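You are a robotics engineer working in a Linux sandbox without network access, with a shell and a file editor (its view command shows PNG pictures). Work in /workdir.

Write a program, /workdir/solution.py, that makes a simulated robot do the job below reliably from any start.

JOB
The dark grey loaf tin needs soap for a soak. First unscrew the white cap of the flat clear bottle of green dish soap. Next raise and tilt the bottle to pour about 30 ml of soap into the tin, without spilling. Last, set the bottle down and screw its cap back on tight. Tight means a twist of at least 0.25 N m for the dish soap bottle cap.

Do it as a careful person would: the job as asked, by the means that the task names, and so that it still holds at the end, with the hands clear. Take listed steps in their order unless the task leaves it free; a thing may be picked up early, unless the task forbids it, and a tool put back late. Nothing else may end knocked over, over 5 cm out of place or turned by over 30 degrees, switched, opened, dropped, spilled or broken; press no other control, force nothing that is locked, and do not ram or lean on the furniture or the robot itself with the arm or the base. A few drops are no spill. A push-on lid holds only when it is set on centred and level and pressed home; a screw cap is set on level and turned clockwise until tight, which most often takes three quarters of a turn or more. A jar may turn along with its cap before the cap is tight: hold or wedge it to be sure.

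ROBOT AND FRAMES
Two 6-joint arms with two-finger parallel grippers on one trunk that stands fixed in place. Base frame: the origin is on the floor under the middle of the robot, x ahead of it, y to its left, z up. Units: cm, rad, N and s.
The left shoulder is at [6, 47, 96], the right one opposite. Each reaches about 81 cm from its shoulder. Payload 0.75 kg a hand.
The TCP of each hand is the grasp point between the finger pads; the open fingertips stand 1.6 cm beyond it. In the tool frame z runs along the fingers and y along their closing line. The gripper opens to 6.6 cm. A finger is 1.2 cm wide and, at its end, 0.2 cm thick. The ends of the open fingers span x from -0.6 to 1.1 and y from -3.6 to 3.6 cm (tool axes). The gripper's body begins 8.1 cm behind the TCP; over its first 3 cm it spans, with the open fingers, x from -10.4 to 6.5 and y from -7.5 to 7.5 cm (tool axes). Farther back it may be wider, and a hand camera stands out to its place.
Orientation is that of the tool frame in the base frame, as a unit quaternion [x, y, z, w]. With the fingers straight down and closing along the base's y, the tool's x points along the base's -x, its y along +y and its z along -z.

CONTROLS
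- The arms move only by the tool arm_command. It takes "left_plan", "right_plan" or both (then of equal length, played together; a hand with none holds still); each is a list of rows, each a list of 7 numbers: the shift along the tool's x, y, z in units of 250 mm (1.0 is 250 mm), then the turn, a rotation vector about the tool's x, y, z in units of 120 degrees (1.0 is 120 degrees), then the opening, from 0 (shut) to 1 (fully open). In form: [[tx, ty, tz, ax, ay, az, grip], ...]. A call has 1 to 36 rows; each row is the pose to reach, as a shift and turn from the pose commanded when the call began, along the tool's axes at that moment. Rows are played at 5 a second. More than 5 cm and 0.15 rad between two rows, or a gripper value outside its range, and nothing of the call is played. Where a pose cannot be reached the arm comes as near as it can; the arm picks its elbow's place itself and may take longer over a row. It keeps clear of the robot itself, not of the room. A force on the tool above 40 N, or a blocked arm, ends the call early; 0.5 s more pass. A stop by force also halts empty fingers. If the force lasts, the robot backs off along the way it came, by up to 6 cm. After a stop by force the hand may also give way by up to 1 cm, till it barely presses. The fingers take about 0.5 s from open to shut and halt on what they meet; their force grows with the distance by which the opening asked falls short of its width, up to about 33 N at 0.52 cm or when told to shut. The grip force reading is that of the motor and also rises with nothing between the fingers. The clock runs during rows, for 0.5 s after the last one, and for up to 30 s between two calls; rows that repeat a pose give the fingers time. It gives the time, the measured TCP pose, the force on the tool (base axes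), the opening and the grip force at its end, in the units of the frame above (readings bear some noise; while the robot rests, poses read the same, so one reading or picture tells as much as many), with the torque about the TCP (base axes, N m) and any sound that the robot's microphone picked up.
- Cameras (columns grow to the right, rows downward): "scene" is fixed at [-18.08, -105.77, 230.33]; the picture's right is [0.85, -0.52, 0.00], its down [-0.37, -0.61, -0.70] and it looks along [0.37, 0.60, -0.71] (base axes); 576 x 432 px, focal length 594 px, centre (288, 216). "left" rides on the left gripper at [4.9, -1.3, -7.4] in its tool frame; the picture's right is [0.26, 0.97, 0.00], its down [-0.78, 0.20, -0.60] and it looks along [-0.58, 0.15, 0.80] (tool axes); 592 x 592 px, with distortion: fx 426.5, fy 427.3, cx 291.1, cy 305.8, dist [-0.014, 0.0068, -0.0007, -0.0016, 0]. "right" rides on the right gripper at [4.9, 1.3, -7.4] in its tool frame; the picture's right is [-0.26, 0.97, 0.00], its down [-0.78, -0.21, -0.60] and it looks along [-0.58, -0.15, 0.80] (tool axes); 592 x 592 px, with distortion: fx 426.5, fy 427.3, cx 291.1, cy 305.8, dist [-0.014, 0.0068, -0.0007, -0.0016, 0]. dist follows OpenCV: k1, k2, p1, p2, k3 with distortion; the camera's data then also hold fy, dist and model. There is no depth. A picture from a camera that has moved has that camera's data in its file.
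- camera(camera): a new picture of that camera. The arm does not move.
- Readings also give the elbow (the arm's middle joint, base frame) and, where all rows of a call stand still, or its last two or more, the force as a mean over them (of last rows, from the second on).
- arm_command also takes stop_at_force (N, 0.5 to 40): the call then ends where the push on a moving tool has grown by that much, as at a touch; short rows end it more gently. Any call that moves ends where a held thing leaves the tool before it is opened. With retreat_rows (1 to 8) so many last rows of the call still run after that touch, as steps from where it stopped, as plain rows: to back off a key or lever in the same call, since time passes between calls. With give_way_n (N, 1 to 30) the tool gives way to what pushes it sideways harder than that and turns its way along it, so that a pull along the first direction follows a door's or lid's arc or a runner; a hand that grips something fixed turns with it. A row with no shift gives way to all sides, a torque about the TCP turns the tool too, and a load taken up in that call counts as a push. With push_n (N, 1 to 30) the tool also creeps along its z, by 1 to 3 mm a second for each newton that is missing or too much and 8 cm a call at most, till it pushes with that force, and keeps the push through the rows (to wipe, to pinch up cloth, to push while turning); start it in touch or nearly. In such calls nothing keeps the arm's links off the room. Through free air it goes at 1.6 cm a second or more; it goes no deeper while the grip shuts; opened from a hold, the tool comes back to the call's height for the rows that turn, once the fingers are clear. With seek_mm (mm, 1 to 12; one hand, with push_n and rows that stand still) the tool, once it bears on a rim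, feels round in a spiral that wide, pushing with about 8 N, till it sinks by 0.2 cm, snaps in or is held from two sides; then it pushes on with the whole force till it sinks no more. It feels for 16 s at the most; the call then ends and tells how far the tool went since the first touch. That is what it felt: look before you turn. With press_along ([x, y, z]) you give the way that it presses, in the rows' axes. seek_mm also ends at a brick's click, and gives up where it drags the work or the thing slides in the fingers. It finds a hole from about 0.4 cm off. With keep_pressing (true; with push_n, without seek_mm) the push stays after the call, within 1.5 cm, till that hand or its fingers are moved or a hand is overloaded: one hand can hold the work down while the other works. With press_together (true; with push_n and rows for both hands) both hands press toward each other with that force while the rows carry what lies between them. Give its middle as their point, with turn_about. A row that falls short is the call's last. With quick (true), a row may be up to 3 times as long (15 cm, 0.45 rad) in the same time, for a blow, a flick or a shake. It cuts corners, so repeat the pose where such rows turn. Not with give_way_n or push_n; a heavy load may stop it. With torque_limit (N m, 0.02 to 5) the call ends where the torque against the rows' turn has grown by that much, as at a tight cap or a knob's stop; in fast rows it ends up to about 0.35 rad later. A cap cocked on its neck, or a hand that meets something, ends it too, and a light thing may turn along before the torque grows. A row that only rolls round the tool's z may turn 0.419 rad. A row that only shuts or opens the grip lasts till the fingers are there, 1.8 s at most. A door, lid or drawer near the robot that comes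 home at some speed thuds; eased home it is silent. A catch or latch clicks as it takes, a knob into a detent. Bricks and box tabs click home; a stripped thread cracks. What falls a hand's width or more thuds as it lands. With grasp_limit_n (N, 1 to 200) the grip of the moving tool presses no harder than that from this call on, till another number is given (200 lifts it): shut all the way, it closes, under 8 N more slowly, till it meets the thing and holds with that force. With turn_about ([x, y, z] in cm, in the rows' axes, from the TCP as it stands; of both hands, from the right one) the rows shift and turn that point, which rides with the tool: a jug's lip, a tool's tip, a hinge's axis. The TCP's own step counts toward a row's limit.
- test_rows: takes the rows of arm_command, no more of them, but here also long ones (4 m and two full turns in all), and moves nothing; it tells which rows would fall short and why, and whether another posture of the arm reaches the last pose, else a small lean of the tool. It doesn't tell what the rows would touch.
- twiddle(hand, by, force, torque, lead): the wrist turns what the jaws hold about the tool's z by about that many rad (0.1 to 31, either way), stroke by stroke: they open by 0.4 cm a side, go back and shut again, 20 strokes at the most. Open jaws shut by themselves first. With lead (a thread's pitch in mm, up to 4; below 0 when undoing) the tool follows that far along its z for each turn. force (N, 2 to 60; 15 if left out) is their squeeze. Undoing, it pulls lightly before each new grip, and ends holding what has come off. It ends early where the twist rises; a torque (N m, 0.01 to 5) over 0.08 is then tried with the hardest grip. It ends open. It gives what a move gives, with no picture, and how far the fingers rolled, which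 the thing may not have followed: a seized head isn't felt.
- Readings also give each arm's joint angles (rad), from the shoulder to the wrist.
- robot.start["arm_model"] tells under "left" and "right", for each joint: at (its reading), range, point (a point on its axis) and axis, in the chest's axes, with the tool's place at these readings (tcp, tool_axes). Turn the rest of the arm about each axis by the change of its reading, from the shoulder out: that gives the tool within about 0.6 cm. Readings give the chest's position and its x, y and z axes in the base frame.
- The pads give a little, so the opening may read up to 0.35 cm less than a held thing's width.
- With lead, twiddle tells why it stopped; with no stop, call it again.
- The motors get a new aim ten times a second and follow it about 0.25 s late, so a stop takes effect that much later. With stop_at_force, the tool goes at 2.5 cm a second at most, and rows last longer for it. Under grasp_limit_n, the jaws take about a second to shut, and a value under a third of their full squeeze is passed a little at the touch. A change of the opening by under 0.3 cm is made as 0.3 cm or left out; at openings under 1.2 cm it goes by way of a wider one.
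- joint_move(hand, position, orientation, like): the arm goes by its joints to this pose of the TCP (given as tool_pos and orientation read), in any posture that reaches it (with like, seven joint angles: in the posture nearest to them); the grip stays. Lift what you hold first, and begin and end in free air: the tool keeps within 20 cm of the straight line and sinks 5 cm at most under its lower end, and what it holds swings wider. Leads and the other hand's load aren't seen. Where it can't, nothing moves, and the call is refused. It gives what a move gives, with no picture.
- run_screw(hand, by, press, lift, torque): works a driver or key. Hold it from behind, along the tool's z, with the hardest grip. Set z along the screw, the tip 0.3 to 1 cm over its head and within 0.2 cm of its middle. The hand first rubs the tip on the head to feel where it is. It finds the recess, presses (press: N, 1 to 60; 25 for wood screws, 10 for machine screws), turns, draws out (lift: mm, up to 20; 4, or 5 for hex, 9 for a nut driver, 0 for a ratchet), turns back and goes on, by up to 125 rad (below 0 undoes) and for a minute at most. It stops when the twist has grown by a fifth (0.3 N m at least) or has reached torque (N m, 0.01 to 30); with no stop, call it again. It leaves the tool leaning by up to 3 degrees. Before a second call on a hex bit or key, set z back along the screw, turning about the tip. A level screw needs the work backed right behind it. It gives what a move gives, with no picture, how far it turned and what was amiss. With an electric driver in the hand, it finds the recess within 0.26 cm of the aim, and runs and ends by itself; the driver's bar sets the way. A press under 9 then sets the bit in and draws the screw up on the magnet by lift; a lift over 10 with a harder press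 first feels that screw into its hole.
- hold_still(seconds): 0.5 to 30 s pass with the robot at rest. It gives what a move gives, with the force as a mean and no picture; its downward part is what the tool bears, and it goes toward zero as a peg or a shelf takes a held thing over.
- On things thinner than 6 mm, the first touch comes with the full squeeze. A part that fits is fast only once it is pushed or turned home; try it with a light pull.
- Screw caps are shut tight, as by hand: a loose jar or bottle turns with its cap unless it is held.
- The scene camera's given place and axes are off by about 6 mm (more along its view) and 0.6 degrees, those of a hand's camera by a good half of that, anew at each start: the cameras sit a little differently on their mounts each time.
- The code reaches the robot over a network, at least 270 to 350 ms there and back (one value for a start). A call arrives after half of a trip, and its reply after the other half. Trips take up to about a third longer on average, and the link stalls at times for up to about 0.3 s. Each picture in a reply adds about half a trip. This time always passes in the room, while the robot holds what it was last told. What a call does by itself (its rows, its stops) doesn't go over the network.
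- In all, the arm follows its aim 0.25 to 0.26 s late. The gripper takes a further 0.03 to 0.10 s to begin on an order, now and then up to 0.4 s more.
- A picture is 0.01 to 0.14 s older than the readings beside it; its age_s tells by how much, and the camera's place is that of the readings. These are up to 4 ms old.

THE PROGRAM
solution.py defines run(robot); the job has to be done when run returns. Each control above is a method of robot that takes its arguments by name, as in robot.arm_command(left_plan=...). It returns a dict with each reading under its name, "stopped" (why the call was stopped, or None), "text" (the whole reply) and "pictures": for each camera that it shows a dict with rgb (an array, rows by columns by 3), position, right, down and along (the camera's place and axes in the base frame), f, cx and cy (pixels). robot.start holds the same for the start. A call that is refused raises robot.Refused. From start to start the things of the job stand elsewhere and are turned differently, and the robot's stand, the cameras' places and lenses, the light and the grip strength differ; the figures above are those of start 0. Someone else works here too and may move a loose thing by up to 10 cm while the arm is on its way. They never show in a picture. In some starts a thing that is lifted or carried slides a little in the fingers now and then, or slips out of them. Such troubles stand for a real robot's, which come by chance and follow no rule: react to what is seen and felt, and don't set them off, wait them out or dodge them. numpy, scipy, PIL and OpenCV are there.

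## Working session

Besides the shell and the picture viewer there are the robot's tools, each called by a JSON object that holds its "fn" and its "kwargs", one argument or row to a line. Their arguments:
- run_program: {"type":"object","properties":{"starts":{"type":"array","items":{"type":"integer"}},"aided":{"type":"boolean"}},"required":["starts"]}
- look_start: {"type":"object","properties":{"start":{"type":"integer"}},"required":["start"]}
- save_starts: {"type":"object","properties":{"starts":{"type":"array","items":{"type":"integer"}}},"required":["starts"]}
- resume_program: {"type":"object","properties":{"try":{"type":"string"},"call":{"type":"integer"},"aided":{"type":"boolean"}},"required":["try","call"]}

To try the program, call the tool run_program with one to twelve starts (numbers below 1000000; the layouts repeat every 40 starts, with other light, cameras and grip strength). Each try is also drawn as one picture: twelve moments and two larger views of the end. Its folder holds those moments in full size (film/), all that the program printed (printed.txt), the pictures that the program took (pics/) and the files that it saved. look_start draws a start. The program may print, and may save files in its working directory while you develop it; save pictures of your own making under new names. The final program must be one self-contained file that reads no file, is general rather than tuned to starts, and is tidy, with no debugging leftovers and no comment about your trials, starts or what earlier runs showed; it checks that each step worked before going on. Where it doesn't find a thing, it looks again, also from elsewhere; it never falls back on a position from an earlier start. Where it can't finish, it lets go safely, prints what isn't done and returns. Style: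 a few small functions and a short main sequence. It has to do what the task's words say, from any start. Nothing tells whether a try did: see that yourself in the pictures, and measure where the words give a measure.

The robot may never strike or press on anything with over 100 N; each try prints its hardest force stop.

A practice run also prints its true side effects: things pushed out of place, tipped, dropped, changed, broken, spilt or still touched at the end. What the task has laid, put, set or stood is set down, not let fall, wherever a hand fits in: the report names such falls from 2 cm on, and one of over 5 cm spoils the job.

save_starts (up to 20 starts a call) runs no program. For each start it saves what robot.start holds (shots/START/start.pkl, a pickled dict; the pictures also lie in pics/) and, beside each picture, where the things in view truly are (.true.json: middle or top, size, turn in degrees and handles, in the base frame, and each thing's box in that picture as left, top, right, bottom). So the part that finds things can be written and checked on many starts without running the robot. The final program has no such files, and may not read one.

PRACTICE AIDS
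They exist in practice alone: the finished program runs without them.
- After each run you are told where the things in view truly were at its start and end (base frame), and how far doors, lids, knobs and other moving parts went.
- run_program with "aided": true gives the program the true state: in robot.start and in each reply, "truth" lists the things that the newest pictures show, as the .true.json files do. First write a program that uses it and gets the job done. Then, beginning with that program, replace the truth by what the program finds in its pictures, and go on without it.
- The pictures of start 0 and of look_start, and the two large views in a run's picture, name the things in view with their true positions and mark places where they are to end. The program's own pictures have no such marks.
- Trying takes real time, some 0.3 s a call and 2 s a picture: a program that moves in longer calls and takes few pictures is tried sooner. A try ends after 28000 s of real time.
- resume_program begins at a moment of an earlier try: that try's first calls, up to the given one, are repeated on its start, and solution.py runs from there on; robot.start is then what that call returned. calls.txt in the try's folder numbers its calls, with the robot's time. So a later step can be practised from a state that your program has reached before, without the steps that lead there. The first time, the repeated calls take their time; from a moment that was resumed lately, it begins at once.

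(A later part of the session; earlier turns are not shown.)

```bash
cd /workdir && cat build.sh && wc -l src/*.py && cat src/a_head.py src/b_arm.py
```

```text
cd /workdir; cat src/a_head.py src/b_arm.py src/c_see.py src/d_job.py $@ > solution.py; python -m py_compile solution.py
   42 src/a_head.py
  163 src/b_arm.py
  193 src/c_see.py
  512 src/d_job.py
  910 total
"""Pour about 30 ml of dish soap into the loaf tin and close the bottle again.

The right hand carries, holds and tilts the bottle; the left hand works the cap and watches.
Lengths are in cm; angles are in degrees, except for joints and turns of the cap (rad).
"""
import cv2
import numpy as np
from scipy import ndimage, optimize
from scipy.spatial.transform import Rotation

UP = np.array([0.0, 0.0, 1.0])
COUNTER = 90.0                       # height of the worktop
CAP_RADIUS, CAP_HEIGHT, CAP_TOP = 1.5, 1.8, 21.7
MOUTH_HEIGHT, GRIP_HEIGHT = 21.3, 10.0
SOAP = 30.0                          # ml
FILM = 0.32                          # depth of a puddle of soap
POUR_REACH = 79.5                    # of the bottle's mouth from the right shoulder, with some to spare


class Failed(Exception):
    """A step didn't work."""


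class Slipped(Failed):
    """A hand has lost what it held."""


def turn(axis, degrees):
    return Rotation.from_rotvec(np.asarray(axis, float) * np.radians(degrees)).as_matrix()


def ahead(heading):
    return turn(UP, heading)[:, 0]


def attitude(heading, pitch, roll=0.0):
    """Tool axes with the fingers along heading, pitch below level; at roll 0 the camera is underneath."""
    return turn(UP, heading) @ turn([0, 1, 0], 90 + pitch) @ turn(UP, roll)


def wrap(angle, period):
    return (angle + period / 2) % period - period / 2


# ---------------------------------------------------------------- arms

class Arm:
    """One arm: its kinematics, its last readings, and moves that make up for joint friction."""
    UPPER, FORE, HAND, CRANK = 30.59, 29.99, 19.97, 0.196
    SINK = np.array([0, 0.013, 0, 0, 0, 0, 0])           # lets the stretched arm down by about a centimetre

    def __init__(self, robot, name):
        self.robot, self.name = robot, name
        self.side = 1 if name == "right" else -1
        self.shoulder = np.array([6.0, -47.0 * self.side, 96.0])
        self.lag = np.radians([[-0.15, 0.1, 0, -0.1, 0, -0.2, 0], [0.2, 2.2, 0, 1.0, 0, 0.4, 0]])
        self.way = np.zeros(7, int)          # row of self.lag that holds for each joint
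        self.grip = 1.0
        self.read(robot.start)
        self.aim = (self.pos, self.axes)

    def read(self, reply):
        self.pos = np.array(reply[self.name + "_tool_pos"])
        self.axes = Rotation.from_quat(reply[self.name + "_orientation"]).as_matrix()
        self.joints = np.array(reply[self.name + "_joint angles"])
        self.opening = reply[self.name + "_opening"]
        return reply

    def facing(self, point):
        return np.degrees(np.arctan2(point[1] - self.shoulder[1], point[0] - self.shoulder[0]))

    def distance(self, points):
        return np.linalg.norm((points - self.shoulder)[..., :2], axis=-1)

    def stretch(self, pos, axes):
        """Distance of the wrist from the shoulder as a share of the most there is."""
        return np.linalg.norm(pos - self.HAND * axes[:, 2] - self.shoulder) / (self.UPPER + self.FORE)

    def pose_of(self, q):
        pan, upper, fore = self.side * q[0], q[1] + self.CRANK, q[1] + q[3]
        axes = (Rotation.from_euler("ZY", [pan, fore])
                * Rotation.from_euler("ZYZ", [self.side * q[4], q[5], self.side * q[6]])).as_matrix()
        out = self.UPPER * np.sin(upper) + self.FORE * np.sin(fore)
        high = self.UPPER * np.cos(upper) + self.FORE * np.cos(fore)
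        return self.shoulder + [out * np.cos(pan), out * np.sin(pan), high] + self.HAND * axes[:, 2], axes

    def joints_for(self, pos, axes):
        wrist = (pos - self.HAND * axes[:, 2] - self.shoulder) / max(self.stretch(pos, axes) / 0.999, 1)
        a, b, d = self.UPPER, self.FORE, np.linalg.norm(wrist)
        pan, lean = np.arctan2(wrist[1], wrist[0]), np.arccos(wrist[2] / d)
        upper = lean - np.arccos((a * a + d * d - b * b) / (2 * a * d)) - self.CRANK
        fore = lean + np.arccos((b * b + d * d - a * a) / (2 * b * d))
        m = Rotation.from_euler("ZY", [pan, fore]).as_matrix().T @ axes
        twist, bend = np.arctan2(m[1, 2], m[0, 2]), np.arccos(np.clip(m[2, 2], -1, 1))
        roll = np.arctan2(m[1, 0] - m[0, 1], m[0, 0] + m[1, 1]) - twist
        options = [np.array([self.side * pan, upper, 0, fore - upper, self.side * wrap(twist + flip, 2 * np.pi),
                             sign * bend, self.side * wrap(roll - flip, 2 * np.pi)])
                   for flip, sign in ((0, 1), (np.pi, -1))]
        return min(options, key=lambda q: abs(q[4] - self.joints[4]) + 1.5 * (q[5] * self.joints[5] < 0)
                   + 8 * max(abs(q[4]) - 2.6, 0))

    def send(self, poses, **options):
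        """Play poses as they are; returns why the arm stopped early, or None."""
        while poses:
            (pos, axes), rows = self.aim, []
            for p, r in poses[:36]:
                spin = Rotation.from_matrix(axes.T @ r).as_rotvec(degrees=True)
                if np.linalg.norm(spin) > 170:
                    break
                rows.append([*(axes.T @ (p - pos) / 25), *spin / 120, self.grip])
            reply = self.read(self.robot.arm_command(**{self.name + "_plan": np.array(rows).tolist()}, **options))
            if reply["stopped"]:
                self.aim = (self.pos, self.axes)
                return reply["stopped"]
            self.aim, poses = poses[len(rows) - 1], poses[len(rows):]
        return None

    def drive(self, goal, step=4.0):
        """Go by the joints, asking for as much more as friction will hold each of them back."""
        self.way = np.where(np.abs(goal - self.joints) > 0.0015, goal < self.joints, self.way)
        first, end = np.array([self.joints, goal]) - self.lag[self.way, range(7)]
        length = np.linalg.norm(self.pose_of(end)[0] - self.pose_of(first)[0])
        count = int(1.6 * max(length / step, np.abs(end - first).max() / 0.13)) + 2
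        poses = [self.aim]
        for share in 0.5 - 0.5 * np.cos(np.linspace(0, np.pi, count + 1)[1:]):
            poses += between(poses[-1], self.pose_of(first + share * (end - first)))
        stopped = self.send(poses[1:])
        if stopped:
            raise (Slipped if "left the tool" in stopped else Failed)(f"the {self.name} arm was stopped: {stopped}")
        return end

    def go(self, pos, axes=None, within=0.6, step=4.0):
        """Move through free air, and again while the readings are too far off."""
        goal = self.joints_for(pos, self.axes if axes is None else axes)
        if np.linalg.norm(self.pose_of(goal)[0] - pos) > within:
            raise Failed(f"the {self.name} arm can't reach {np.round(pos)}")
        for _ in range(4):
            for_real = np.abs(goal - self.joints) > 0.0015
            asked = self.drive(goal, step)
            for j in (0, 1, 3, 5):
                if for_real[j]:
                    self.lag[self.way[j], j] = np.clip(self.joints[j] - asked[j], -0.1, 0.1)
            if np.linalg.norm(self.pos - self.pose_of(goal)[0]) < within:
                break

    def rest(self, press=0.0):
        """Take the strain off the joints, which would creep under it; bear down from the shoulder instead."""
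        self.send(between(self.aim, self.pose_of(self.joints - self.lag.mean(axis=0) + press * self.SINK)))

    def bear_down(self, poses, **options):
        """Play poses while the tool creeps along its fingers to keep a light push."""
        height = self.pos[2]
        stopped = self.send(poses, push_n=2, **options)
        if not stopped:
            self.aim = (self.aim[0] + (self.pos[2] - height) * UP, self.aim[1])
        return stopped

    def glide(self, pos, axes):
        """Carry something along the straight line."""
        for pose in between((self.pos, self.axes), (pos, axes))[1:-1:2]:
            self.drive(self.joints_for(*pose), step=2.5)
        self.go(pos, axes, step=2.5)

    def roll(self, angle, rise=0.0, rate=0.35, **options):
        """Turn the wrist about the fingers (rad, clockwise seen from the wrist)."""
        pos, axes = self.aim
        return self.send([(pos + rise * s * UP, axes @ turn(UP, np.degrees(angle * s)))
                          for s in np.linspace(0, 1, int(abs(angle) / rate) + 2)[1:]], **options)

    def fingers(self, grip):
        self.grip = grip
        self.send([self.aim] * 2)
        return self.opening

    def lower(self, pos, axes):
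        """Sink to pos, and on until what the hand holds bears on something."""
        asked = self.drive(self.joints_for(pos, axes), step=0.6)
        for count in range(6):
            height = self.pos[2]
            self.send([self.pose_of(asked + (count + share / 3) * self.SINK) for share in (1, 2, 3)])
            if height - self.pos[2] < 0.3:
                return
        raise Failed(f"what the {self.name} hand holds found no footing")

    def withdraw(self, distance):
        """Open the fingers and draw them straight back."""
        self.rest()
        self.fingers(1)
        self.go(self.pos - distance * self.axes[:, 2], within=2.5, step=2)

    def stir(self, radius):
        """Lead the fingertips round a small circle from the wrist, which has the least friction, bearing down."""
        pos, axes = self.aim
        leans = [turn(ahead(way), np.degrees(radius / self.HAND)) @ axes for way in range(0, 361, 36)]
        self.bear_down([(pos + self.HAND * (lean - axes)[:, 2], lean) for lean in leans + [axes]])

    def look(self):
        return View(self.robot.camera(camera=self.name)["pictures"][self.name], self)


def between(start, end):
    """Poses on the straight way to end, each within a row's reach of the one before."""
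    shift, spin = end[0] - start[0], Rotation.from_matrix(end[1] @ start[1].T)
    count = int(max(np.linalg.norm(shift) / 4.8, spin.magnitude() / 0.145)) + 1
    return [(start[0] + shift * s, (spin ** s).as_matrix() @ start[1]) for s in np.arange(1, count + 1) / count]
```

```bash
cd /workdir && cat src/c_see.py
```

```text
# ---------------------------------------------------------------- shapes

def rings(sections, power=2.0, count=48):
    """Level superellipses, one for each (height, half length, half width)."""
    height, a, b = np.array(sections, float).T[:, :, None]
    t = np.linspace(0, 2 * np.pi, count, endpoint=False)
    radius = (np.abs(np.cos(t)) ** power + np.abs(np.sin(t)) ** power) ** (-1 / power)
    return np.stack(np.broadcast_arrays(a * radius * np.cos(t), b * radius * np.sin(t), height), axis=-1)


def along_loop(points):
    return np.roll(points, -1, axis=-2) - np.roll(points, 1, axis=-2)


def unit(v):
    return v / np.linalg.norm(v, axis=-1, keepdims=True)


def skin(sections, power=2.0, spacing=0.25):
    """Points and normals of a smooth surface through the sections."""
    sections = np.array(sections, float)
    run = np.r_[0, np.cumsum(np.linalg.norm(np.diff(sections[:, :2], axis=0), axis=1))]
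    points = rings(np.transpose([np.interp(np.arange(0, run[-1], spacing), run, c) for c in sections.T]), power)
    return points, unit(np.cross(along_loop(points), np.gradient(points, axis=0)))


def oblong(height, a, b, corner):
    """A level rectangle with round corners, as evenly spaced points."""
    t = np.linspace(0, 2 * np.pi, 41) + 1e-3
    way = np.c_[np.cos(t), np.sin(t)]
    line = np.sign(way) * [a - corner, b - corner] + corner * way
    run = np.r_[0, np.cumsum(np.linalg.norm(np.diff(line, axis=0), axis=1))]
    return np.c_[np.transpose([np.interp(np.arange(0, run[-1], 0.8), run, c) for c in line.T]),
                 np.full(len(np.arange(0, run[-1], 0.8)), height)]


def label(low, high, half, side):
    """The border of a label on one of the bottle's flat sides."""
    x, z, _ = rings([(0, half, (high - low) / 2)], 4)[0].T
    z = z + (low + high) / 2
    a, b = (np.interp(z, *np.transpose(BODY)[[0, k]]) for k in (1, 2))
    return np.c_[x, side * b * (1 - np.abs(x / a) ** 2.6) ** (1 / 2.6), z]


class Shape:
    """Smooth surfaces and closed lines, about a point on the worktop."""

    def __init__(self, skins=(), loops=(), hidden=None):
        self.skins, self.loops, self.hidden = skins, loops, hidden

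    def turned(self, axes, about):
        return Shape([((points - about) @ axes.T + about, normals @ axes.T) for points, normals in self.skins],
                     [(loop - about) @ axes.T + about for loop in self.loops])

    def outline(self, eye):
        """Points of the edges that show from eye, and the way that they run."""
        parts = [(loop, along_loop(loop)) for loop in self.loops]
        for points, normals in self.skins:
            front = np.sum(normals * (points - eye), axis=-1) < 0
            rim = front & ~ndimage.minimum_filter(front, footprint=[[0, 1, 0], [1, 1, 1], [0, 1, 0]], mode="nearest")
            parts.append((points[rim], np.cross(normals[rim], points[rim] - eye)))
        points, ways = (np.concatenate(column) for column in zip(*parts))
        shown = ~self.hidden(points, eye) if self.hidden else np.ones(len(points), bool)
        return points[shown], ways[shown]


def crossing(points, eye, height):
    """Where the sight lines to the points pass through a height."""
    return (eye + (points - eye) * ((eye[2] - height) / (eye[2] - points[..., 2:])))[..., :2]


def behind_rim(points, eye):
    return (points[..., 2] < 6) & np.any(np.abs(crossing(points, eye, 6.7)) > [11.6, 5.6], axis=-1)


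def behind_cap(points, eye):
    return (points[:, 2] < 19.5) & (np.min([np.linalg.norm(crossing(points, eye, h), axis=1) for h in (20, 21.6)], 0) < 1.5)


BODY = [(0, 3.0, 1.5), (0.05, 3.4, 1.85), (0.4, 3.7, 2.1), (3, 3.92, 2.25), (4.5, 3.95, 2.25), (8, 3.75, 2.2),
        (10, 3.5, 2.1), (12.5, 3.33, 2.0), (14, 3.55, 2.1), (15.5, 3.8, 2.2), (16.5, 3.6, 2.15), (17.5, 3.1, 2.1),
        (18.3, 2.4, 1.9), (18.9, 1.3, 1.3)]
CAP_SKIN = skin([(h, r, r) for h, r in ((19.9, 1.3), (19.9, 1.58), (20.3, 1.58), (20.4, 1.48), (21.55, 1.46),
                                        (21.7, 1.3), (21.7, 1.0))], spacing=0.1)
CAP_RIM = rings([(21.62, 1.42, 1.42)])[0]
CAP = Shape([CAP_SKIN], [CAP_RIM])
BOTTLE = Shape([CAP_SKIN, skin(BODY, 2.6, 0.4)], [CAP_RIM, label(1.7, 13, 3.0, -1), label(2.7, 10.6, 2.6, 1)], behind_cap)
OPEN = Shape([skin(BODY, 2.6, 0.4)], list(rings([(21.3, 1.27, 1.27), (21.3, 1.05, 1.05)])))
TIN = Shape([], [oblong(6.65, 12.5, 6.5, 1.6), oblong(6.65, 11.7, 5.7, 0.9), oblong(0.3, 10.5, 4.5, 0.5)], behind_rim)
FLOOR = np.mgrid[-10.4:10.5:0.2, -4.4:4.5:0.2, 0.4:1].reshape(3, -1).T
INSIDE = np.mgrid[-8.5:8.6:0.5, -2.5:2.6:0.5, 0:1].reshape(3, -1).T       # where the soap may land
PINCHES = np.array([[x, y, 0] for x in (-7, -3.5, 0, 3.5, 7) for y in (-6.1, 6.1)]
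                   + [[-12.1, 0, 90], [12.1, 0, 90]])                     # places on the rim, and the way that it runs


# ---------------------------------------------------------------- pictures

LEFT_CAMERA = np.array([4.9, -1.3, -7.4])
PAST_FINGERS = turn([0, 1, 0], 11) @ turn(UP, 15)        # tool axes for which z shows in the picture's free strip


class View:
    """A picture of a hand's camera, with its edges and the part that the fingers leave free."""
    FINGER = np.array([[-0.8, -0.1, 1.8], [1.3, -0.1, 1.8], [-2.2, 0, -5], [-2.2, 3.2, -5], [2.9, 3.2, -5]])

    def __init__(self, picture, arm):
        self.lens = np.array([[picture["f"], 0, picture["cx"]], [0, picture.get("fy", picture["f"]), picture["cy"]],
                              [0, 0, 1]])
        self.rgb = cv2.undistort(np.asarray(picture["rgb"], np.uint8), self.lens,
                                 np.array(picture.get("dist", [0] * 5), float)).astype(np.float32)
        self.eye, self.pivot = np.array(picture["position"]), arm.pos
        self.axes = np.array([picture["right"], picture["down"], picture["along"]])
        self.free = np.zeros(self.rgb.shape[:2], np.uint8)
        self.free[4:-4, 4:-4] = 1
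        for side in (1, -1):
            self.hide((self.FINGER + [0, arm.opening / 2, 0]) * [1, side, 1] @ arm.axes.T + arm.pos)
        smooth = np.sqrt(cv2.GaussianBlur(self.rgb, (0, 0), 0.8) + 8)
        gradient = cv2.Sobel(smooth, -1, 1, 0) + 1j * cv2.Sobel(smooth, -1, 0, 1)
        power = np.sum(np.abs(gradient) ** 2, axis=2)
        self.edges = np.sum(gradient ** 2, axis=2) / (power + 3)

    def pixels(self, points):
        """Places in the picture as column + i row."""
        q = (points - self.eye) @ (self.lens @ self.axes).T
        return (q[..., 0] + 1j * q[..., 1]) / np.maximum(q[..., 2], 0.5)

    def hide(self, points):
        at = self.pixels(points)
        cv2.fillConvexPoly(self.free, cv2.convexHull(np.c_[at.real, at.imag].astype(np.int32)), 0)

    def sample(self, image, at):
        rows, columns = image.shape[:2]
        return image[np.clip(at.imag + 0.5, 0, rows - 1).astype(int), np.clip(at.real + 0.5, 0, columns - 1).astype(int)]

    def place(self, points, poses):
        """Where the camera takes the points to be; a pose is x, y, z, yaw and the camera's own lean."""
        lean = Rotation.from_rotvec(poses[:, 4:] @ np.eye(2, 3), degrees=True).as_matrix()
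        spin = Rotation.from_rotvec(poses[:, 3:4] * UP, degrees=True).as_matrix()
        shift = np.einsum("mij,mj->mi", lean, poses[:, :3] - self.pivot) + self.pivot
        return points @ np.swapaxes(lean @ spin, 1, 2) + shift[:, None]

    def trace(self, shape, pose, poses):
        points, ways = shape.outline(turn(UP, -pose[3]) @ (self.eye - pose[:3]))
        at = self.pixels(self.place(points, poses))
        way = self.pixels(self.place(points + 0.1 * unit(ways), poses)) - at
        return at, way / (np.abs(way) + 1e-9)

    def match(self, shape, pose, poses, blur):
        """For each pose, how well the picture's edges follow the outline, and what share of it is in view."""
        field, scores = ndimage.gaussian_filter(self.edges * self.free, blur) * self.free, []
        for part in np.array_split(poses, len(poses) // 500 + 1):
            at, way = self.trace(shape, pose, part)
            scores.append([-(self.sample(field, at) * np.conj(way) ** 2).real.mean(axis=1),
                           self.sample(self.free, at).mean(axis=1)])
        return np.hstack(scores)

    def caps(self, middle, reach):
        """The places within reach of middle over which something looks like a white cap, best first."""
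        middle = np.r_[middle[:2], COUNTER, 0, 0, 0]
        grid = middle + np.mgrid[-reach:reach:0.25, -reach:reach:0.25].T @ np.eye(2, 6)
        poses, pale = grid.reshape(-1, 6), self.rgb.min(axis=2)
        top = self.pixels(self.place(rings([(CAP_TOP, 0.8, 0.8)], count=8)[0], poses))
        white = np.minimum(self.sample(pale, top).min(axis=1) / np.percentile(pale, 99), 1)
        score = (self.match(CAP, middle, poses, 2)[0] * white ** 2).reshape(grid.shape[:2])
        peaks = score == ndimage.maximum_filter(score, 15)
        return grid[peaks][np.argsort(-score[peaks]), :3]

    def find(self, shape, guess, span, coarse=0.5, count=4000, pin=None):
        """The pose within span of guess (x, y, z, yaw) at which the shape's edges fit best, and how well.

        With pin, the search begins with poses that show the shape's axis at that height where guess does.
        """
        rng = np.random.default_rng(0)
        guess, span = np.r_[guess, 0, 0], np.r_[span, 7, 7]
        poses, best = guess + span * rng.uniform(-1, 1, (count, 6)) * [1, 1, 0.5, 1, 0.7, 0.7], guess
        if pin:
            seems = self.place(np.array([pin * UP]), poses)[:, 0]
            poses[:, :2] += crossing(guess[:3] + pin * UP, self.eye, seems[:, 2:]) - seems[:, :2]
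        widest = coarse * self.lens[0, 0] / np.linalg.norm(guess[:3] + 15 * UP - self.eye)
        for blur in np.geomspace(max(widest, 1.5), 0.6, 12):
            fits, seen = self.match(shape, best, poses, blur)
            off = ((poses - guess) / (span + 1e-6)) ** 2
            cost = 0.03 * off[:, [2, 4, 5]].sum(axis=1) + (off.max(axis=1) > 1) - fits / (seen + 0.3)
            order = np.argsort(cost)[:40]
            best, fit = poses[order[0]], fits[order[0]] / max(seen[order[0]], 0.4)
            at, way = self.trace(shape, best, best + 0.02 * np.r_[np.zeros((1, 6)), np.diag(span)])
            slope = (((at[1:] - at[0]) * np.conj(way[0])).imag / (0.02 * blur))[:, self.sample(self.free, at[0]) > 0]
            spread = np.linalg.inv(slope @ slope.T / max(slope.shape[1], 1) + 12 * np.eye(6))
            steps = rng.multivariate_normal(np.zeros(6), 0.3 * spread, (24, 40)) * span
            poses = np.r_[poses[order], (poses[order] + steps).reshape(-1, 6)]
        return best, fit
```

```bash
cd /workdir && cat src/d_job.py
```

```text
# ---------------------------------------------------------------- finding things

def overview(arm, heading, pitch):
    """A picture from high up, and the middle of the worktop that it shows."""
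    axes = attitude(heading, pitch, 165)
    arm.go(arm.shoulder + 23 * ahead(heading) + 50.5 * UP + arm.HAND * axes[:, 2], axes, within=4)
    return arm.look(), arm.shoulder + 62 * ahead(heading)


def find_tin(left):
    """The tin's pose, and the x of the worktop's front edge, where its speckles end."""
    for heading, pitch in ((-35, 38), (-20, 34), (-50, 42), (-35, 30)):
        view, middle = overview(left, heading, pitch)
        tin, fit = view.find(TIN, [*middle[:2], COUNTER, 0], [22, 25, 1.5, 100], 0.8, 30000)
        if fit > 0.6:
            x, y = np.mgrid[45:18:-0.25, 0:28:0.125]
            at = view.pixels(view.place(np.dstack([x, y, 0 * x]).reshape(-1, 3), tin[None] * [0, 0, 1, 0, 1, 1]))
            grey = np.log(view.sample(view.rgb, at.reshape(x.shape)).mean(axis=2) + 10)
            grain = np.median(np.abs(ndimage.gaussian_filter1d(grey, 1.5) - ndimage.gaussian_filter1d(grey, 4)), axis=1)
            return tin, x[np.argmax(np.cumsum(grain - 0.45 * np.percentile(grain, 80))), 0]
    raise Failed("the tin is not to be seen")


def search_bottle(view, middle, reach):
    """The pose of the bottle under one of the white caps in view, or None."""
    for place in view.caps(middle, reach)[:4]:
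        bottle, fit = max((view.find(BOTTLE, [*place, yaw], [7, 7, 2, 30], 0.3, 1500, CAP_TOP)
                           for yaw in range(0, 360, 45)), key=lambda found: found[1])
        if fit > 0.47:
            return bottle
    return None


def close_in(arm, bottle, pitch, roll, looks):
    """The bottle's pose as this arm reads it, from looks ever nearer to its top; None if it isn't there."""
    for back, above, reach in looks:
        if bottle is not None:
            heading = arm.facing(bottle)
            arm.go(on_top(bottle, above) - back * ahead(heading), attitude(heading, pitch, roll), within=1)
            bottle = search_bottle(arm.look(), bottle, reach)
    return bottle


def from_front(right, guess):
    return close_in(right, guess, 0, 165, ((12, 6, 13), (5.5, 2.5, 5)))


def from_above(left, guess):
    """Two looks half a turn apart cancel the camera's own offset."""
    first = close_in(left, guess, 90, 0, ((8, 6, 12), (0, 2.5, 4)))
    if first is None:
        raise Failed("the left hand doesn't see the bottle")
    left.go(on_top(first, 2.5), attitude(left.facing(first), 90, 160), 0.8)
    second, fit = left.look().find(BOTTLE, first[:4], [2, 2, 1, 20], 0.25)
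    return (first + second) / 2 if fit > 0.4 else first


def find_bottle(right):
    for heading, pitch in ((36, 32), (50, 36), (22, 32), (62, 45), (36, 24)):
        bottle = from_front(right, search_bottle(*overview(right, heading, pitch), 24))
        if bottle is not None:
            return bottle
    raise Failed("the bottle is not to be seen")


def floor_colour(view, tin):
    """How green each point of the tin's floor looks; nan where it doesn't show."""
    at = view.pixels(view.place(FLOOR, tin[None])[0])
    red, green, blue = view.sample(cv2.GaussianBlur(view.rgb, (0, 0), 1.5), at).T
    shown = view.sample(view.free, at) & ~behind_rim(FLOOR, turn(UP, -tin[3]) @ (view.eye - tin[:3]))
    return np.where(shown, (2 * green - red - blue) / (red + green + blue + 30), np.nan)


def puddle(greener, landing):
    """The soap in ml, from the circle round the landing place that fits the floor that has turned green."""
    shown = np.isfinite(greener)
    points, vote = FLOOR[shown, :2], np.where(greener[shown] > 0.04, 1.0, -0.6)
    circles = [(8, 0)]
    for off in np.mgrid[-3:3.1:0.25, -3:3.1:0.25].reshape(2, -1).T:
        distance = np.linalg.norm(points - landing[:2] - off, axis=1)
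        order = np.argsort(distance)
        score = np.cumsum(vote[order]) - 2 * off @ off
        circles.append((score.max(), distance[order[score.argmax()]], off))
    puddle.best = max(circles, key=lambda c: c[0])
    return FILM * np.pi * puddle.best[1] ** 2


def on_top(bottle, above=0.0):
    return bottle[:3] + (CAP_TOP + above) * UP


def plumb(pose):
    """The turn that sets a hand truly level, from the lean that its camera saw."""
    return Rotation.from_rotvec([*pose[4:], 0], degrees=True).as_matrix()


def on_tin(points, tin):
    return np.asarray(points) @ turn(UP, tin[3]).T + tin[:3]


def tin_gap(points, tin):
    beyond = np.abs((points - tin[:3]) @ turn(UP, tin[3]))[..., :2] - [12.5, 6.5]
    return np.linalg.norm(np.maximum(beyond, 0), axis=-1) + np.minimum(beyond.max(axis=-1), 0)


def worktop_points(x_from, x_to, y_from, y_to):
    return np.mgrid[x_from:x_to:0.5, y_from:y_to:0.5, COUNTER:COUNTER + 1].reshape(3, -1).T


# ---------------------------------------------------------------- the job

class Job:
    def __init__(self, robot):
        self.robot, self.left, self.right = robot, Arm(robot, "left"), Arm(robot, "right")
        self.spot = None             # where the bottle is opened and closed
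        self.dragged = np.zeros(3)   # how far the tin has been drawn from its place
        self.trail = []              # the right arm's way since it raised the open bottle
        self.cap = "tight"
        self.soap = 0.0

    # The tin

    def drag_tin(self, tin, shift):
        """The left hand pinches the tin's rim, well away from the bottle, and slides it along."""
        left = self.left
        rims = on_tin(PINCHES * [1, 1, 0] + 6.2 * UP, tin)
        room = 57 - np.maximum(left.distance(rims), left.distance(rims + shift))
        if self.spot is not None:
            room = np.minimum(room, np.linalg.norm((rims - self.spot)[:, :2], axis=1) - 15)
        rim, wall = rims[np.argmax(room)], tin[3] + PINCHES[np.argmax(room), 2]
        axes = plumb(tin) @ attitude(left.facing(rim), 80, wrap(left.facing(rim) - wall, 180))
        try:
            left.go(rim - 20 * axes[:, 2], axes, 8)
            left.go(rim - 6 * axes[:, 2], axes, 1)
            left.go(rim, axes, 0.5, step=1.5)
            if left.fingers(0) > 0.15:
                self.dragged += shift
                left.glide(rim + shift, axes)
        except Failed as trouble:
            print("The tin wasn't moved:", trouble)
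        left.withdraw(7)
        left.go(left.pos - 13 * left.axes[:, 2], within=8)

    def pull_tin(self, reach):
        """Draw the tin nearer if the bottle's mouth wouldn't get well over it."""
        for _ in range(4):
            self.tin, _ = find_tin(self.left)
            short = self.right.distance(on_tin(INSIDE, self.tin)).min() - reach
            if short < 0:
                return
            self.drag_tin(self.tin, -(short + 2) * ahead(self.right.facing(self.tin)))

    def return_tin(self):
        for _ in range(3):
            if np.linalg.norm(self.dragged) > 3:
                self.drag_tin(find_tin(self.left)[0], 2 * unit(self.dragged) - self.dragged)
                self.park()

    # Getting hold of the bottle

    def choose_spot(self):
        """A place for the bottle that both hands reach, clear of the tin and of the worktop's edge."""
        self.tin, edge = find_tin(self.left)

        def room(p):
            hand = p + np.array([[-8, -7.5, 0], [-14, -7.5, 0]]) @ turn(UP, self.right.facing(p)).T
            return min(p[0] - edge - 4.5, tin_gap(p, self.tin) - 6, tin_gap(hand, self.tin).min() - 2,
                       42 - self.left.distance(p), 77 - self.right.distance(p))
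        self.spot = max(worktop_points(edge, 50, 0, 40), key=room)
        self.heading = self.right.facing(self.spot)

    def way_round_tin(self, start):
        """The corner of the shortest way to the spot that keeps the bottle off the tin."""
        corners = worktop_points(self.spot[0] - 2, max(start[0], self.spot[0]) + 1,
                                 min(start[1], self.spot[1]) - 5, self.spot[1])
        share = np.linspace(0.1, 1, 19)[:, None, None]
        legs = [end + share * (corners - end) for end in (start, self.spot)]
        gap = tin_gap(np.concatenate(legs), self.tin).min(axis=0)
        length = sum(np.linalg.norm((corners - end)[:, :2], axis=1) for end in (start, self.spot))
        return corners[np.argmin(length - 20 * np.minimum(gap, 8))]

    def fetch(self):
        """The right hand takes the bottle by its cap and stands it where both hands reach it."""
        right = self.right
        bottle = find_bottle(right)
        cap, heading = on_top(bottle, -0.7), right.facing(bottle)
        axes = plumb(bottle) @ attitude(heading, 0)
        right.go(cap - 5.5 * ahead(heading) + 3 * UP, axes, 1)
        right.go(cap - 4.5 * ahead(heading), axes, 0.3)
        right.go(cap, axes, 0.3, step=1.5)
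        if not 2.4 < right.fingers(0) < 3.3:
            raise Failed("the right hand missed the cap")
        right.rest()
        self.choose_spot()
        right.go(cap + 1.8 * UP, axes, step=1.5)
        for place in (self.way_round_tin(bottle[:3]), self.spot):
            right.glide(np.r_[place[:2], cap[2] + 1.8], turn(UP, right.facing(place) - heading) @ axes)
        right.lower(np.r_[self.spot[:2], cap[2]], turn(UP, self.heading - heading) @ axes)
        self.let_go()

    def park(self):
        """The left hand waits above the height of the bottle and out of its way."""
        self.left.go(self.left.shoulder + [21, 0, 24], attitude(0, 90), within=3)

    def let_go(self):
        """Both hands open and draw back, where they are low enough to be near something."""
        if self.left.pos[2] < COUNTER + 26:
            self.left.withdraw(max(COUNTER + 26 - self.left.pos[2], 3.5))
        self.park()
        if self.right.pos[2] < COUNTER + 26:
            self.right.withdraw(7)
            self.right.withdraw(8)

    def grip_cap(self, bottle, roll):
        left = self.left
        self.upright = plumb(bottle) @ attitude(left.facing(bottle), 90)
        axes = self.upright @ turn(UP, roll)
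        left.go(on_top(bottle, 2.5), axes, 0.4)
        left.go(on_top(bottle, 0.15), axes, 0.15, step=1.5)
        left.rest()
        return 2.6 < left.fingers(0) < 3.3

    def square_up(self):
        """The left hand turns the bottle until its narrow side faces the right hand."""
        left, bottle = self.left, self.spot
        for _ in range(4):
            bottle = self.bottle = from_above(left, bottle)
            askew = wrap(self.heading - bottle[3], 180)
            if abs(askew) < 10:
                return self.park()
            if self.grip_cap(bottle, 80):
                left.roll(-np.radians(askew), rate=0.15)
            left.withdraw(3)
        raise Failed("the bottle couldn't be turned to suit the right hand")

    def hold_bottle(self):
        right = self.right
        bottle = from_front(right, self.bottle)
        if bottle is None or np.linalg.norm(bottle[:2] - self.bottle[:2]) > 5:
            raise Failed("the right hand doesn't see the bottle where it stood")
        self.offset, self.level = (bottle[:3] - self.bottle[:3]) * [1, 1, 0], plumb(bottle)
        heading = self.heading + np.clip(wrap(bottle[3] - self.heading, 180), -12, 12)
        waist, axes = self.stand = bottle[:3] + GRIP_HEIGHT * UP, self.level @ attitude(heading, 0)
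        right.go(on_top(bottle, 2.5) - 8 * ahead(heading), axes, 1)
        right.go(waist - 7 * ahead(heading), axes, 0.4)
        self.grip_waist()

    def grip_waist(self):
        """The right hand closes on the bottle's flat sides and holds it down on the worktop."""
        right = self.right
        right.fingers(1)
        right.go(*self.stand, 0.3, step=1.5)
        if not 3.5 < right.fingers(0) < 4.6:
            raise Failed("the right hand didn't get hold of the bottle")
        right.rest(1.5)

    # Opening

    def right_height(self):
        self.right.read(self.robot.hold_still(seconds=0.5))
        return self.right.pos[2]

    def unscrew(self):
        left = self.left
        for _ in range(3):
            if self.grip_cap(from_above(left, self.bottle), 160):
                self.seat, standing, self.cap = left.pos, self.right_height(), "loose"
                left.roll(-2.8, rise=0.3, rate=0.25)
                left.fingers(0.8)
                left.roll(2.8)
                left.fingers(0)
                left.roll(-5.6, rise=0.4, rate=0.25)
                left.go(self.seat + 2 * UP, step=1, within=3)
                if left.fingers(0) > 2.6 and left.pos[2] - self.seat[2] - (self.right_height() - standing) > 1.2:
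                    self.cap = "off"
                    left.go(self.seat + 4 * UP, within=1, step=2)
                    return self.park()
                left.go(self.seat + 0.5 * UP, step=1)
            left.withdraw(4)
        raise Failed("the cap didn't come off")

    def open_bottle(self):
        for tries_left in range(5)[::-1]:
            try:
                self.fetch()
                self.square_up()
                self.hold_bottle()
                return self.unscrew()
            except Failed as trouble:
                if not tries_left or self.cap != "tight":
                    raise
                print("Beginning again:", trouble)
                self.let_go()

    # Pouring

    def carry(self, pos, axes):
        """Take the open bottle to a pose that it will pass again on its way back."""
        self.right.go(pos, axes, within=1.5, step=2.5)
        self.trail.append(self.right.joints)

    def raise_bottle(self):
        """Lift the bottle into a pose in which the wrist bends down, the way that leaves it room to roll."""
        right, (waist, axes) = self.right, self.stand
        for _ in range(3):
            try:
                right.go(waist + 1.5 * UP, axes, step=1.5)
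                self.carry(waist + 8 * UP, axes)
                return self.carry(right.shoulder + 66 * ahead(self.heading) + 22 * UP, attitude(self.heading, 15))
            except Slipped:
                self.trail = []
                self.grip_waist()
        raise Failed("the bottle keeps slipping out of the right hand")

    def tipped(self, point, tilt):
        """The right hand's pose with the bottle tilted so far towards a point."""
        heading = self.right.facing(point) - 27
        pos = point + self.offset - (MOUTH_HEIGHT - GRIP_HEIGHT) * ahead(heading + 90)
        pos[2] = COUNTER + np.interp(tilt, [30, 60], [GRIP_HEIGHT + 11, 18.5])
        return pos, self.level @ attitude(heading, 0, -tilt)

    def pour_point(self):
        """The point nearest to the tin's middle over which the right hand can bring the bottle's mouth."""
        points = on_tin(INSIDE, self.tin)
        stretch = np.array([self.right.stretch(*self.tipped(p, 60)) for p in points])
        if stretch.min() > 0.999:
            raise Failed("the tin stands out of reach")
        best = np.argmin(np.linalg.norm(INSIDE * [1, 3, 0], axis=1) + 2000 * np.maximum(stretch - 0.985, 0))
        self.landing = INSIDE[best]
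        return points[best]

    def watch(self, point):
        """The left hand, cap and all, goes to a place high beside the tin and looks at point past its fingers."""
        left, heading = self.left, self.left.facing(self.tin) - 10
        roll = wrap(heading - self.tin[3] + 150, 180) - 60

        def pose(eye, point):
            x, y, z = point - eye
            axes = attitude(*np.degrees([np.arctan2(y, x), np.arctan2(-z, np.hypot(x, y))]), roll) @ PAST_FINGERS
            return eye - axes @ LEFT_CAMERA, axes
        eyes = [self.tin[:3] - 44 * attitude(heading, pitch)[:, 2] for pitch in range(68, 40, -2)]
        eye = next((e for e in eyes if left.stretch(*pose(e, self.tin[:3] + 3 * UP)) < 0.97), eyes[-1])
        left.go(*pose(eye, point), within=2)
        left.rest()
        return left.look()

    def check_mouth(self):
        """Look where the tilted bottle's mouth truly is; gives how far that was from where it was thought to be."""
        right = self.right
        lying = self.level.T @ right.axes @ turn([0, 1, 0], -90)
        mouth = right.pos - self.offset + (MOUTH_HEIGHT - GRIP_HEIGHT) * lying[:, 2]
        view = self.watch(mouth)
        pose, fit = view.find(OPEN.turned(lying, MOUTH_HEIGHT * UP), [*(mouth - MOUTH_HEIGHT * UP), 0],
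                              [3.5, 3.5, 2.5, 12], 0.3, 15000)
        seen = view.pivot + plumb(self.tin).T @ (view.place(np.array([MOUTH_HEIGHT * UP]), pose[None])[0, 0] - view.pivot)
        self.mouth = mouth, seen
        error = (seen - mouth) * [1, 1, 0] * (fit > 0.35)
        self.offset = self.offset - error
        return np.linalg.norm(error)

    def aim_mouth(self):
        """Bring the bottle's mouth over the tin, where it stands now; gives the colour of the dry floor."""
        for tilt in (0, 30):
            self.carry(*self.tipped(self.pour_point(), tilt))
        for tries in range(6):
            self.right.go(*self.tipped(self.pour_point(), 60), within=0.5, step=2)
            self.right.rest()
            missed = self.check_mouth()
            view = self.watch(self.tin[:3] + 3 * UP)
            tin, fit = view.find(TIN, self.tin[:4], [12, 12, 1.5, 40], 0.6, 20000)
            before, self.tin = self.tin, tin if fit > 0.5 else find_tin(self.left)[0]
            if fit > 0.5 and max(missed, np.linalg.norm(tin[:2] - before[:2])) < 0.7 + 0.15 * tries:
                return floor_colour(view, tin)
        raise Failed("the bottle couldn't be aimed at the tin")

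    def trickle(self, dry, slow_from):
        """Tilt by small steps until soap runs, and back when the puddle is about to have its size; gives the tilt."""
        tilt = 60
        while tilt < 125:
            before, self.soap = self.soap, puddle(floor_colour(self.left.look(), self.tin) - dry, self.landing)
            gain = self.soap - before
            if self.soap + 1.2 * gain > SOAP:
                break
            if gain > 1.5:
                self.robot.hold_still(seconds=0.5)
                continue
            step = 4 if tilt < slow_from else 1.5 if self.soap < 2 else 0.5
            tilt += step
            self.right.roll(-np.radians(step), rate=0.03)
        self.right.roll(np.radians(tilt - 60), rate=0.12)
        return tilt

    def pour(self):
        self.raise_bottle()
        dry, tilt = self.aim_mouth(), 88
        for _ in range(3):
            tilt = self.trickle(dry, tilt - 8)
            self.robot.hold_still(seconds=3)
            self.soap = puddle(floor_colour(self.left.look(), self.tin) - dry, self.landing)
            if self.soap > 0.85 * SOAP:
                return
        raise Failed("too little soap came out")

    # Closing

    def set_down(self):
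        right, (waist, axes) = self.right, self.stand
        self.park()
        if self.trail:
            while self.trail:
                right.drive(self.trail.pop(), step=2.5)
            right.go(waist + 3 * UP, axes, 0.4, step=2)
            right.lower(waist + 0.5 * UP, axes)
            right.rest(1.5)

    def over_neck(self, axes):
        """Where the left hand has to be for the cap to sit tight, from a picture of both cap and neck."""
        left, out = self.left, ahead(self.left.facing(self.seat))
        for back, above in ((3, 3), (4, 4.5), (2.2, 3.5)):
            left.go(self.seat + above * UP - back * out, axes, 0.5)
            view = left.look()
            cap, cap_fit = view.find(CAP, [*(left.pos - (CAP_TOP + 0.25) * UP), 0], [1, 1, 1.5, 0], 0.1)
            view.hide(view.place(CAP_SKIN[0].reshape(-1, 3), cap[None])[0])
            neck, neck_fit = view.find(OPEN, [*self.seat[:2], COUNTER, self.heading], [2.5, 2.5, 1, 15], 0.2, 6000)
            if cap_fit > 0.5 and neck_fit > 0.3:
                return left.pos + np.diff(view.place(np.array([MOUTH_HEIGHT * UP]), np.array([cap, neck])), axis=0)[0, 0]
        return self.seat

    def seat_cap(self):
        """Set the cap on the neck, and feel round with it until it sinks over the rim."""
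        left, axes = self.left, self.upright @ turn(UP, -160)
        left.go(self.seat + 7 * UP - 8 * ahead(left.facing(self.seat)), axes, within=2)
        for _ in range(4):
            goal = self.over_neck(axes)
            left.go(goal + 3 * UP, axes, 0.3)
            left.go(goal + 2 * UP, axes, 0.12, step=1)
            left.bear_down([left.aim] * 10)
            for radius in (0.25, 0.4, 0.55, 0.7, 0.85, 1.0, None):
                if left.opening < 2.5:
                    raise Slipped("the cap is lost")
                if -0.5 < left.pos[2] - goal[2] < 0.85:
                    self.cap = "loose"
                    return
                if radius:
                    left.stir(radius)
            left.go(goal + 3.5 * UP, axes, 1, step=1)
        raise Failed("the cap didn't go onto the neck")

    def tighten(self):
        """Turn clockwise, stroke by stroke, until the twist has risen twice in a row; tells whether it ran true."""
        left, stops, turned = self.left, 0, 0
        for _ in range(7):
            before = left.joints[6]
            stopped = left.roll(before + 2.8, rise=-0.15, rate=0.15, torque_limit=0.33)
            turned += before - left.joints[6]
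            stops = stops + 1 if stopped and "torque" in stopped else 0
            left.rest()
            if stops > 1 and before - left.joints[6] < 0.6:
                return turned > 3
            left.fingers(0.8)
            left.roll(left.joints[6])
            left.fingers(0)
        return False

    def close_bottle(self):
        self.set_down()
        for tries_left in range(3)[::-1]:
            self.seat_cap()
            if self.tighten():
                self.cap = "tight"
                return self.let_go()
            if tries_left:
                self.left.withdraw(4)
                self.unscrew()
        raise Failed("the cap doesn't get tight")

    def lay_cap_down(self):
        if self.cap == "off" and self.left.opening > 2.5:
            place = self.spot + [0, 15, CAP_HEIGHT]
            axes = attitude(self.left.facing(place), 90)
            self.left.go(place + 26 * UP, axes, 2)
            self.left.glide(place + 3 * UP, axes)
            self.left.lower(place + 0.5 * UP, axes)

    def give_up(self):
        for step in ([self.set_down] if self.trail else []) + [self.lay_cap_down, self.let_go]:
            try:
                step()
            except (Failed, self.robot.Refused) as trouble:
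                print("While letting go:", trouble)


def run(robot):
    job = Job(robot)
    try:
        for reach in (POUR_REACH, POUR_REACH - 4):
            job.pull_tin(reach)
            job.open_bottle()
            try:
                job.pour()
            except Failed as trouble:
                print("The pouring was broken off:", trouble)
            job.close_bottle()
            if job.soap > 0:
                break
        job.return_tin()
    except (Failed, robot.Refused) as trouble:
        print("The job is not finished:", trouble)
        job.give_up()
    print(f"About {job.soap:.0f} ml of {SOAP:.0f} ml are in the tin; the cap is {job.cap}.")
```

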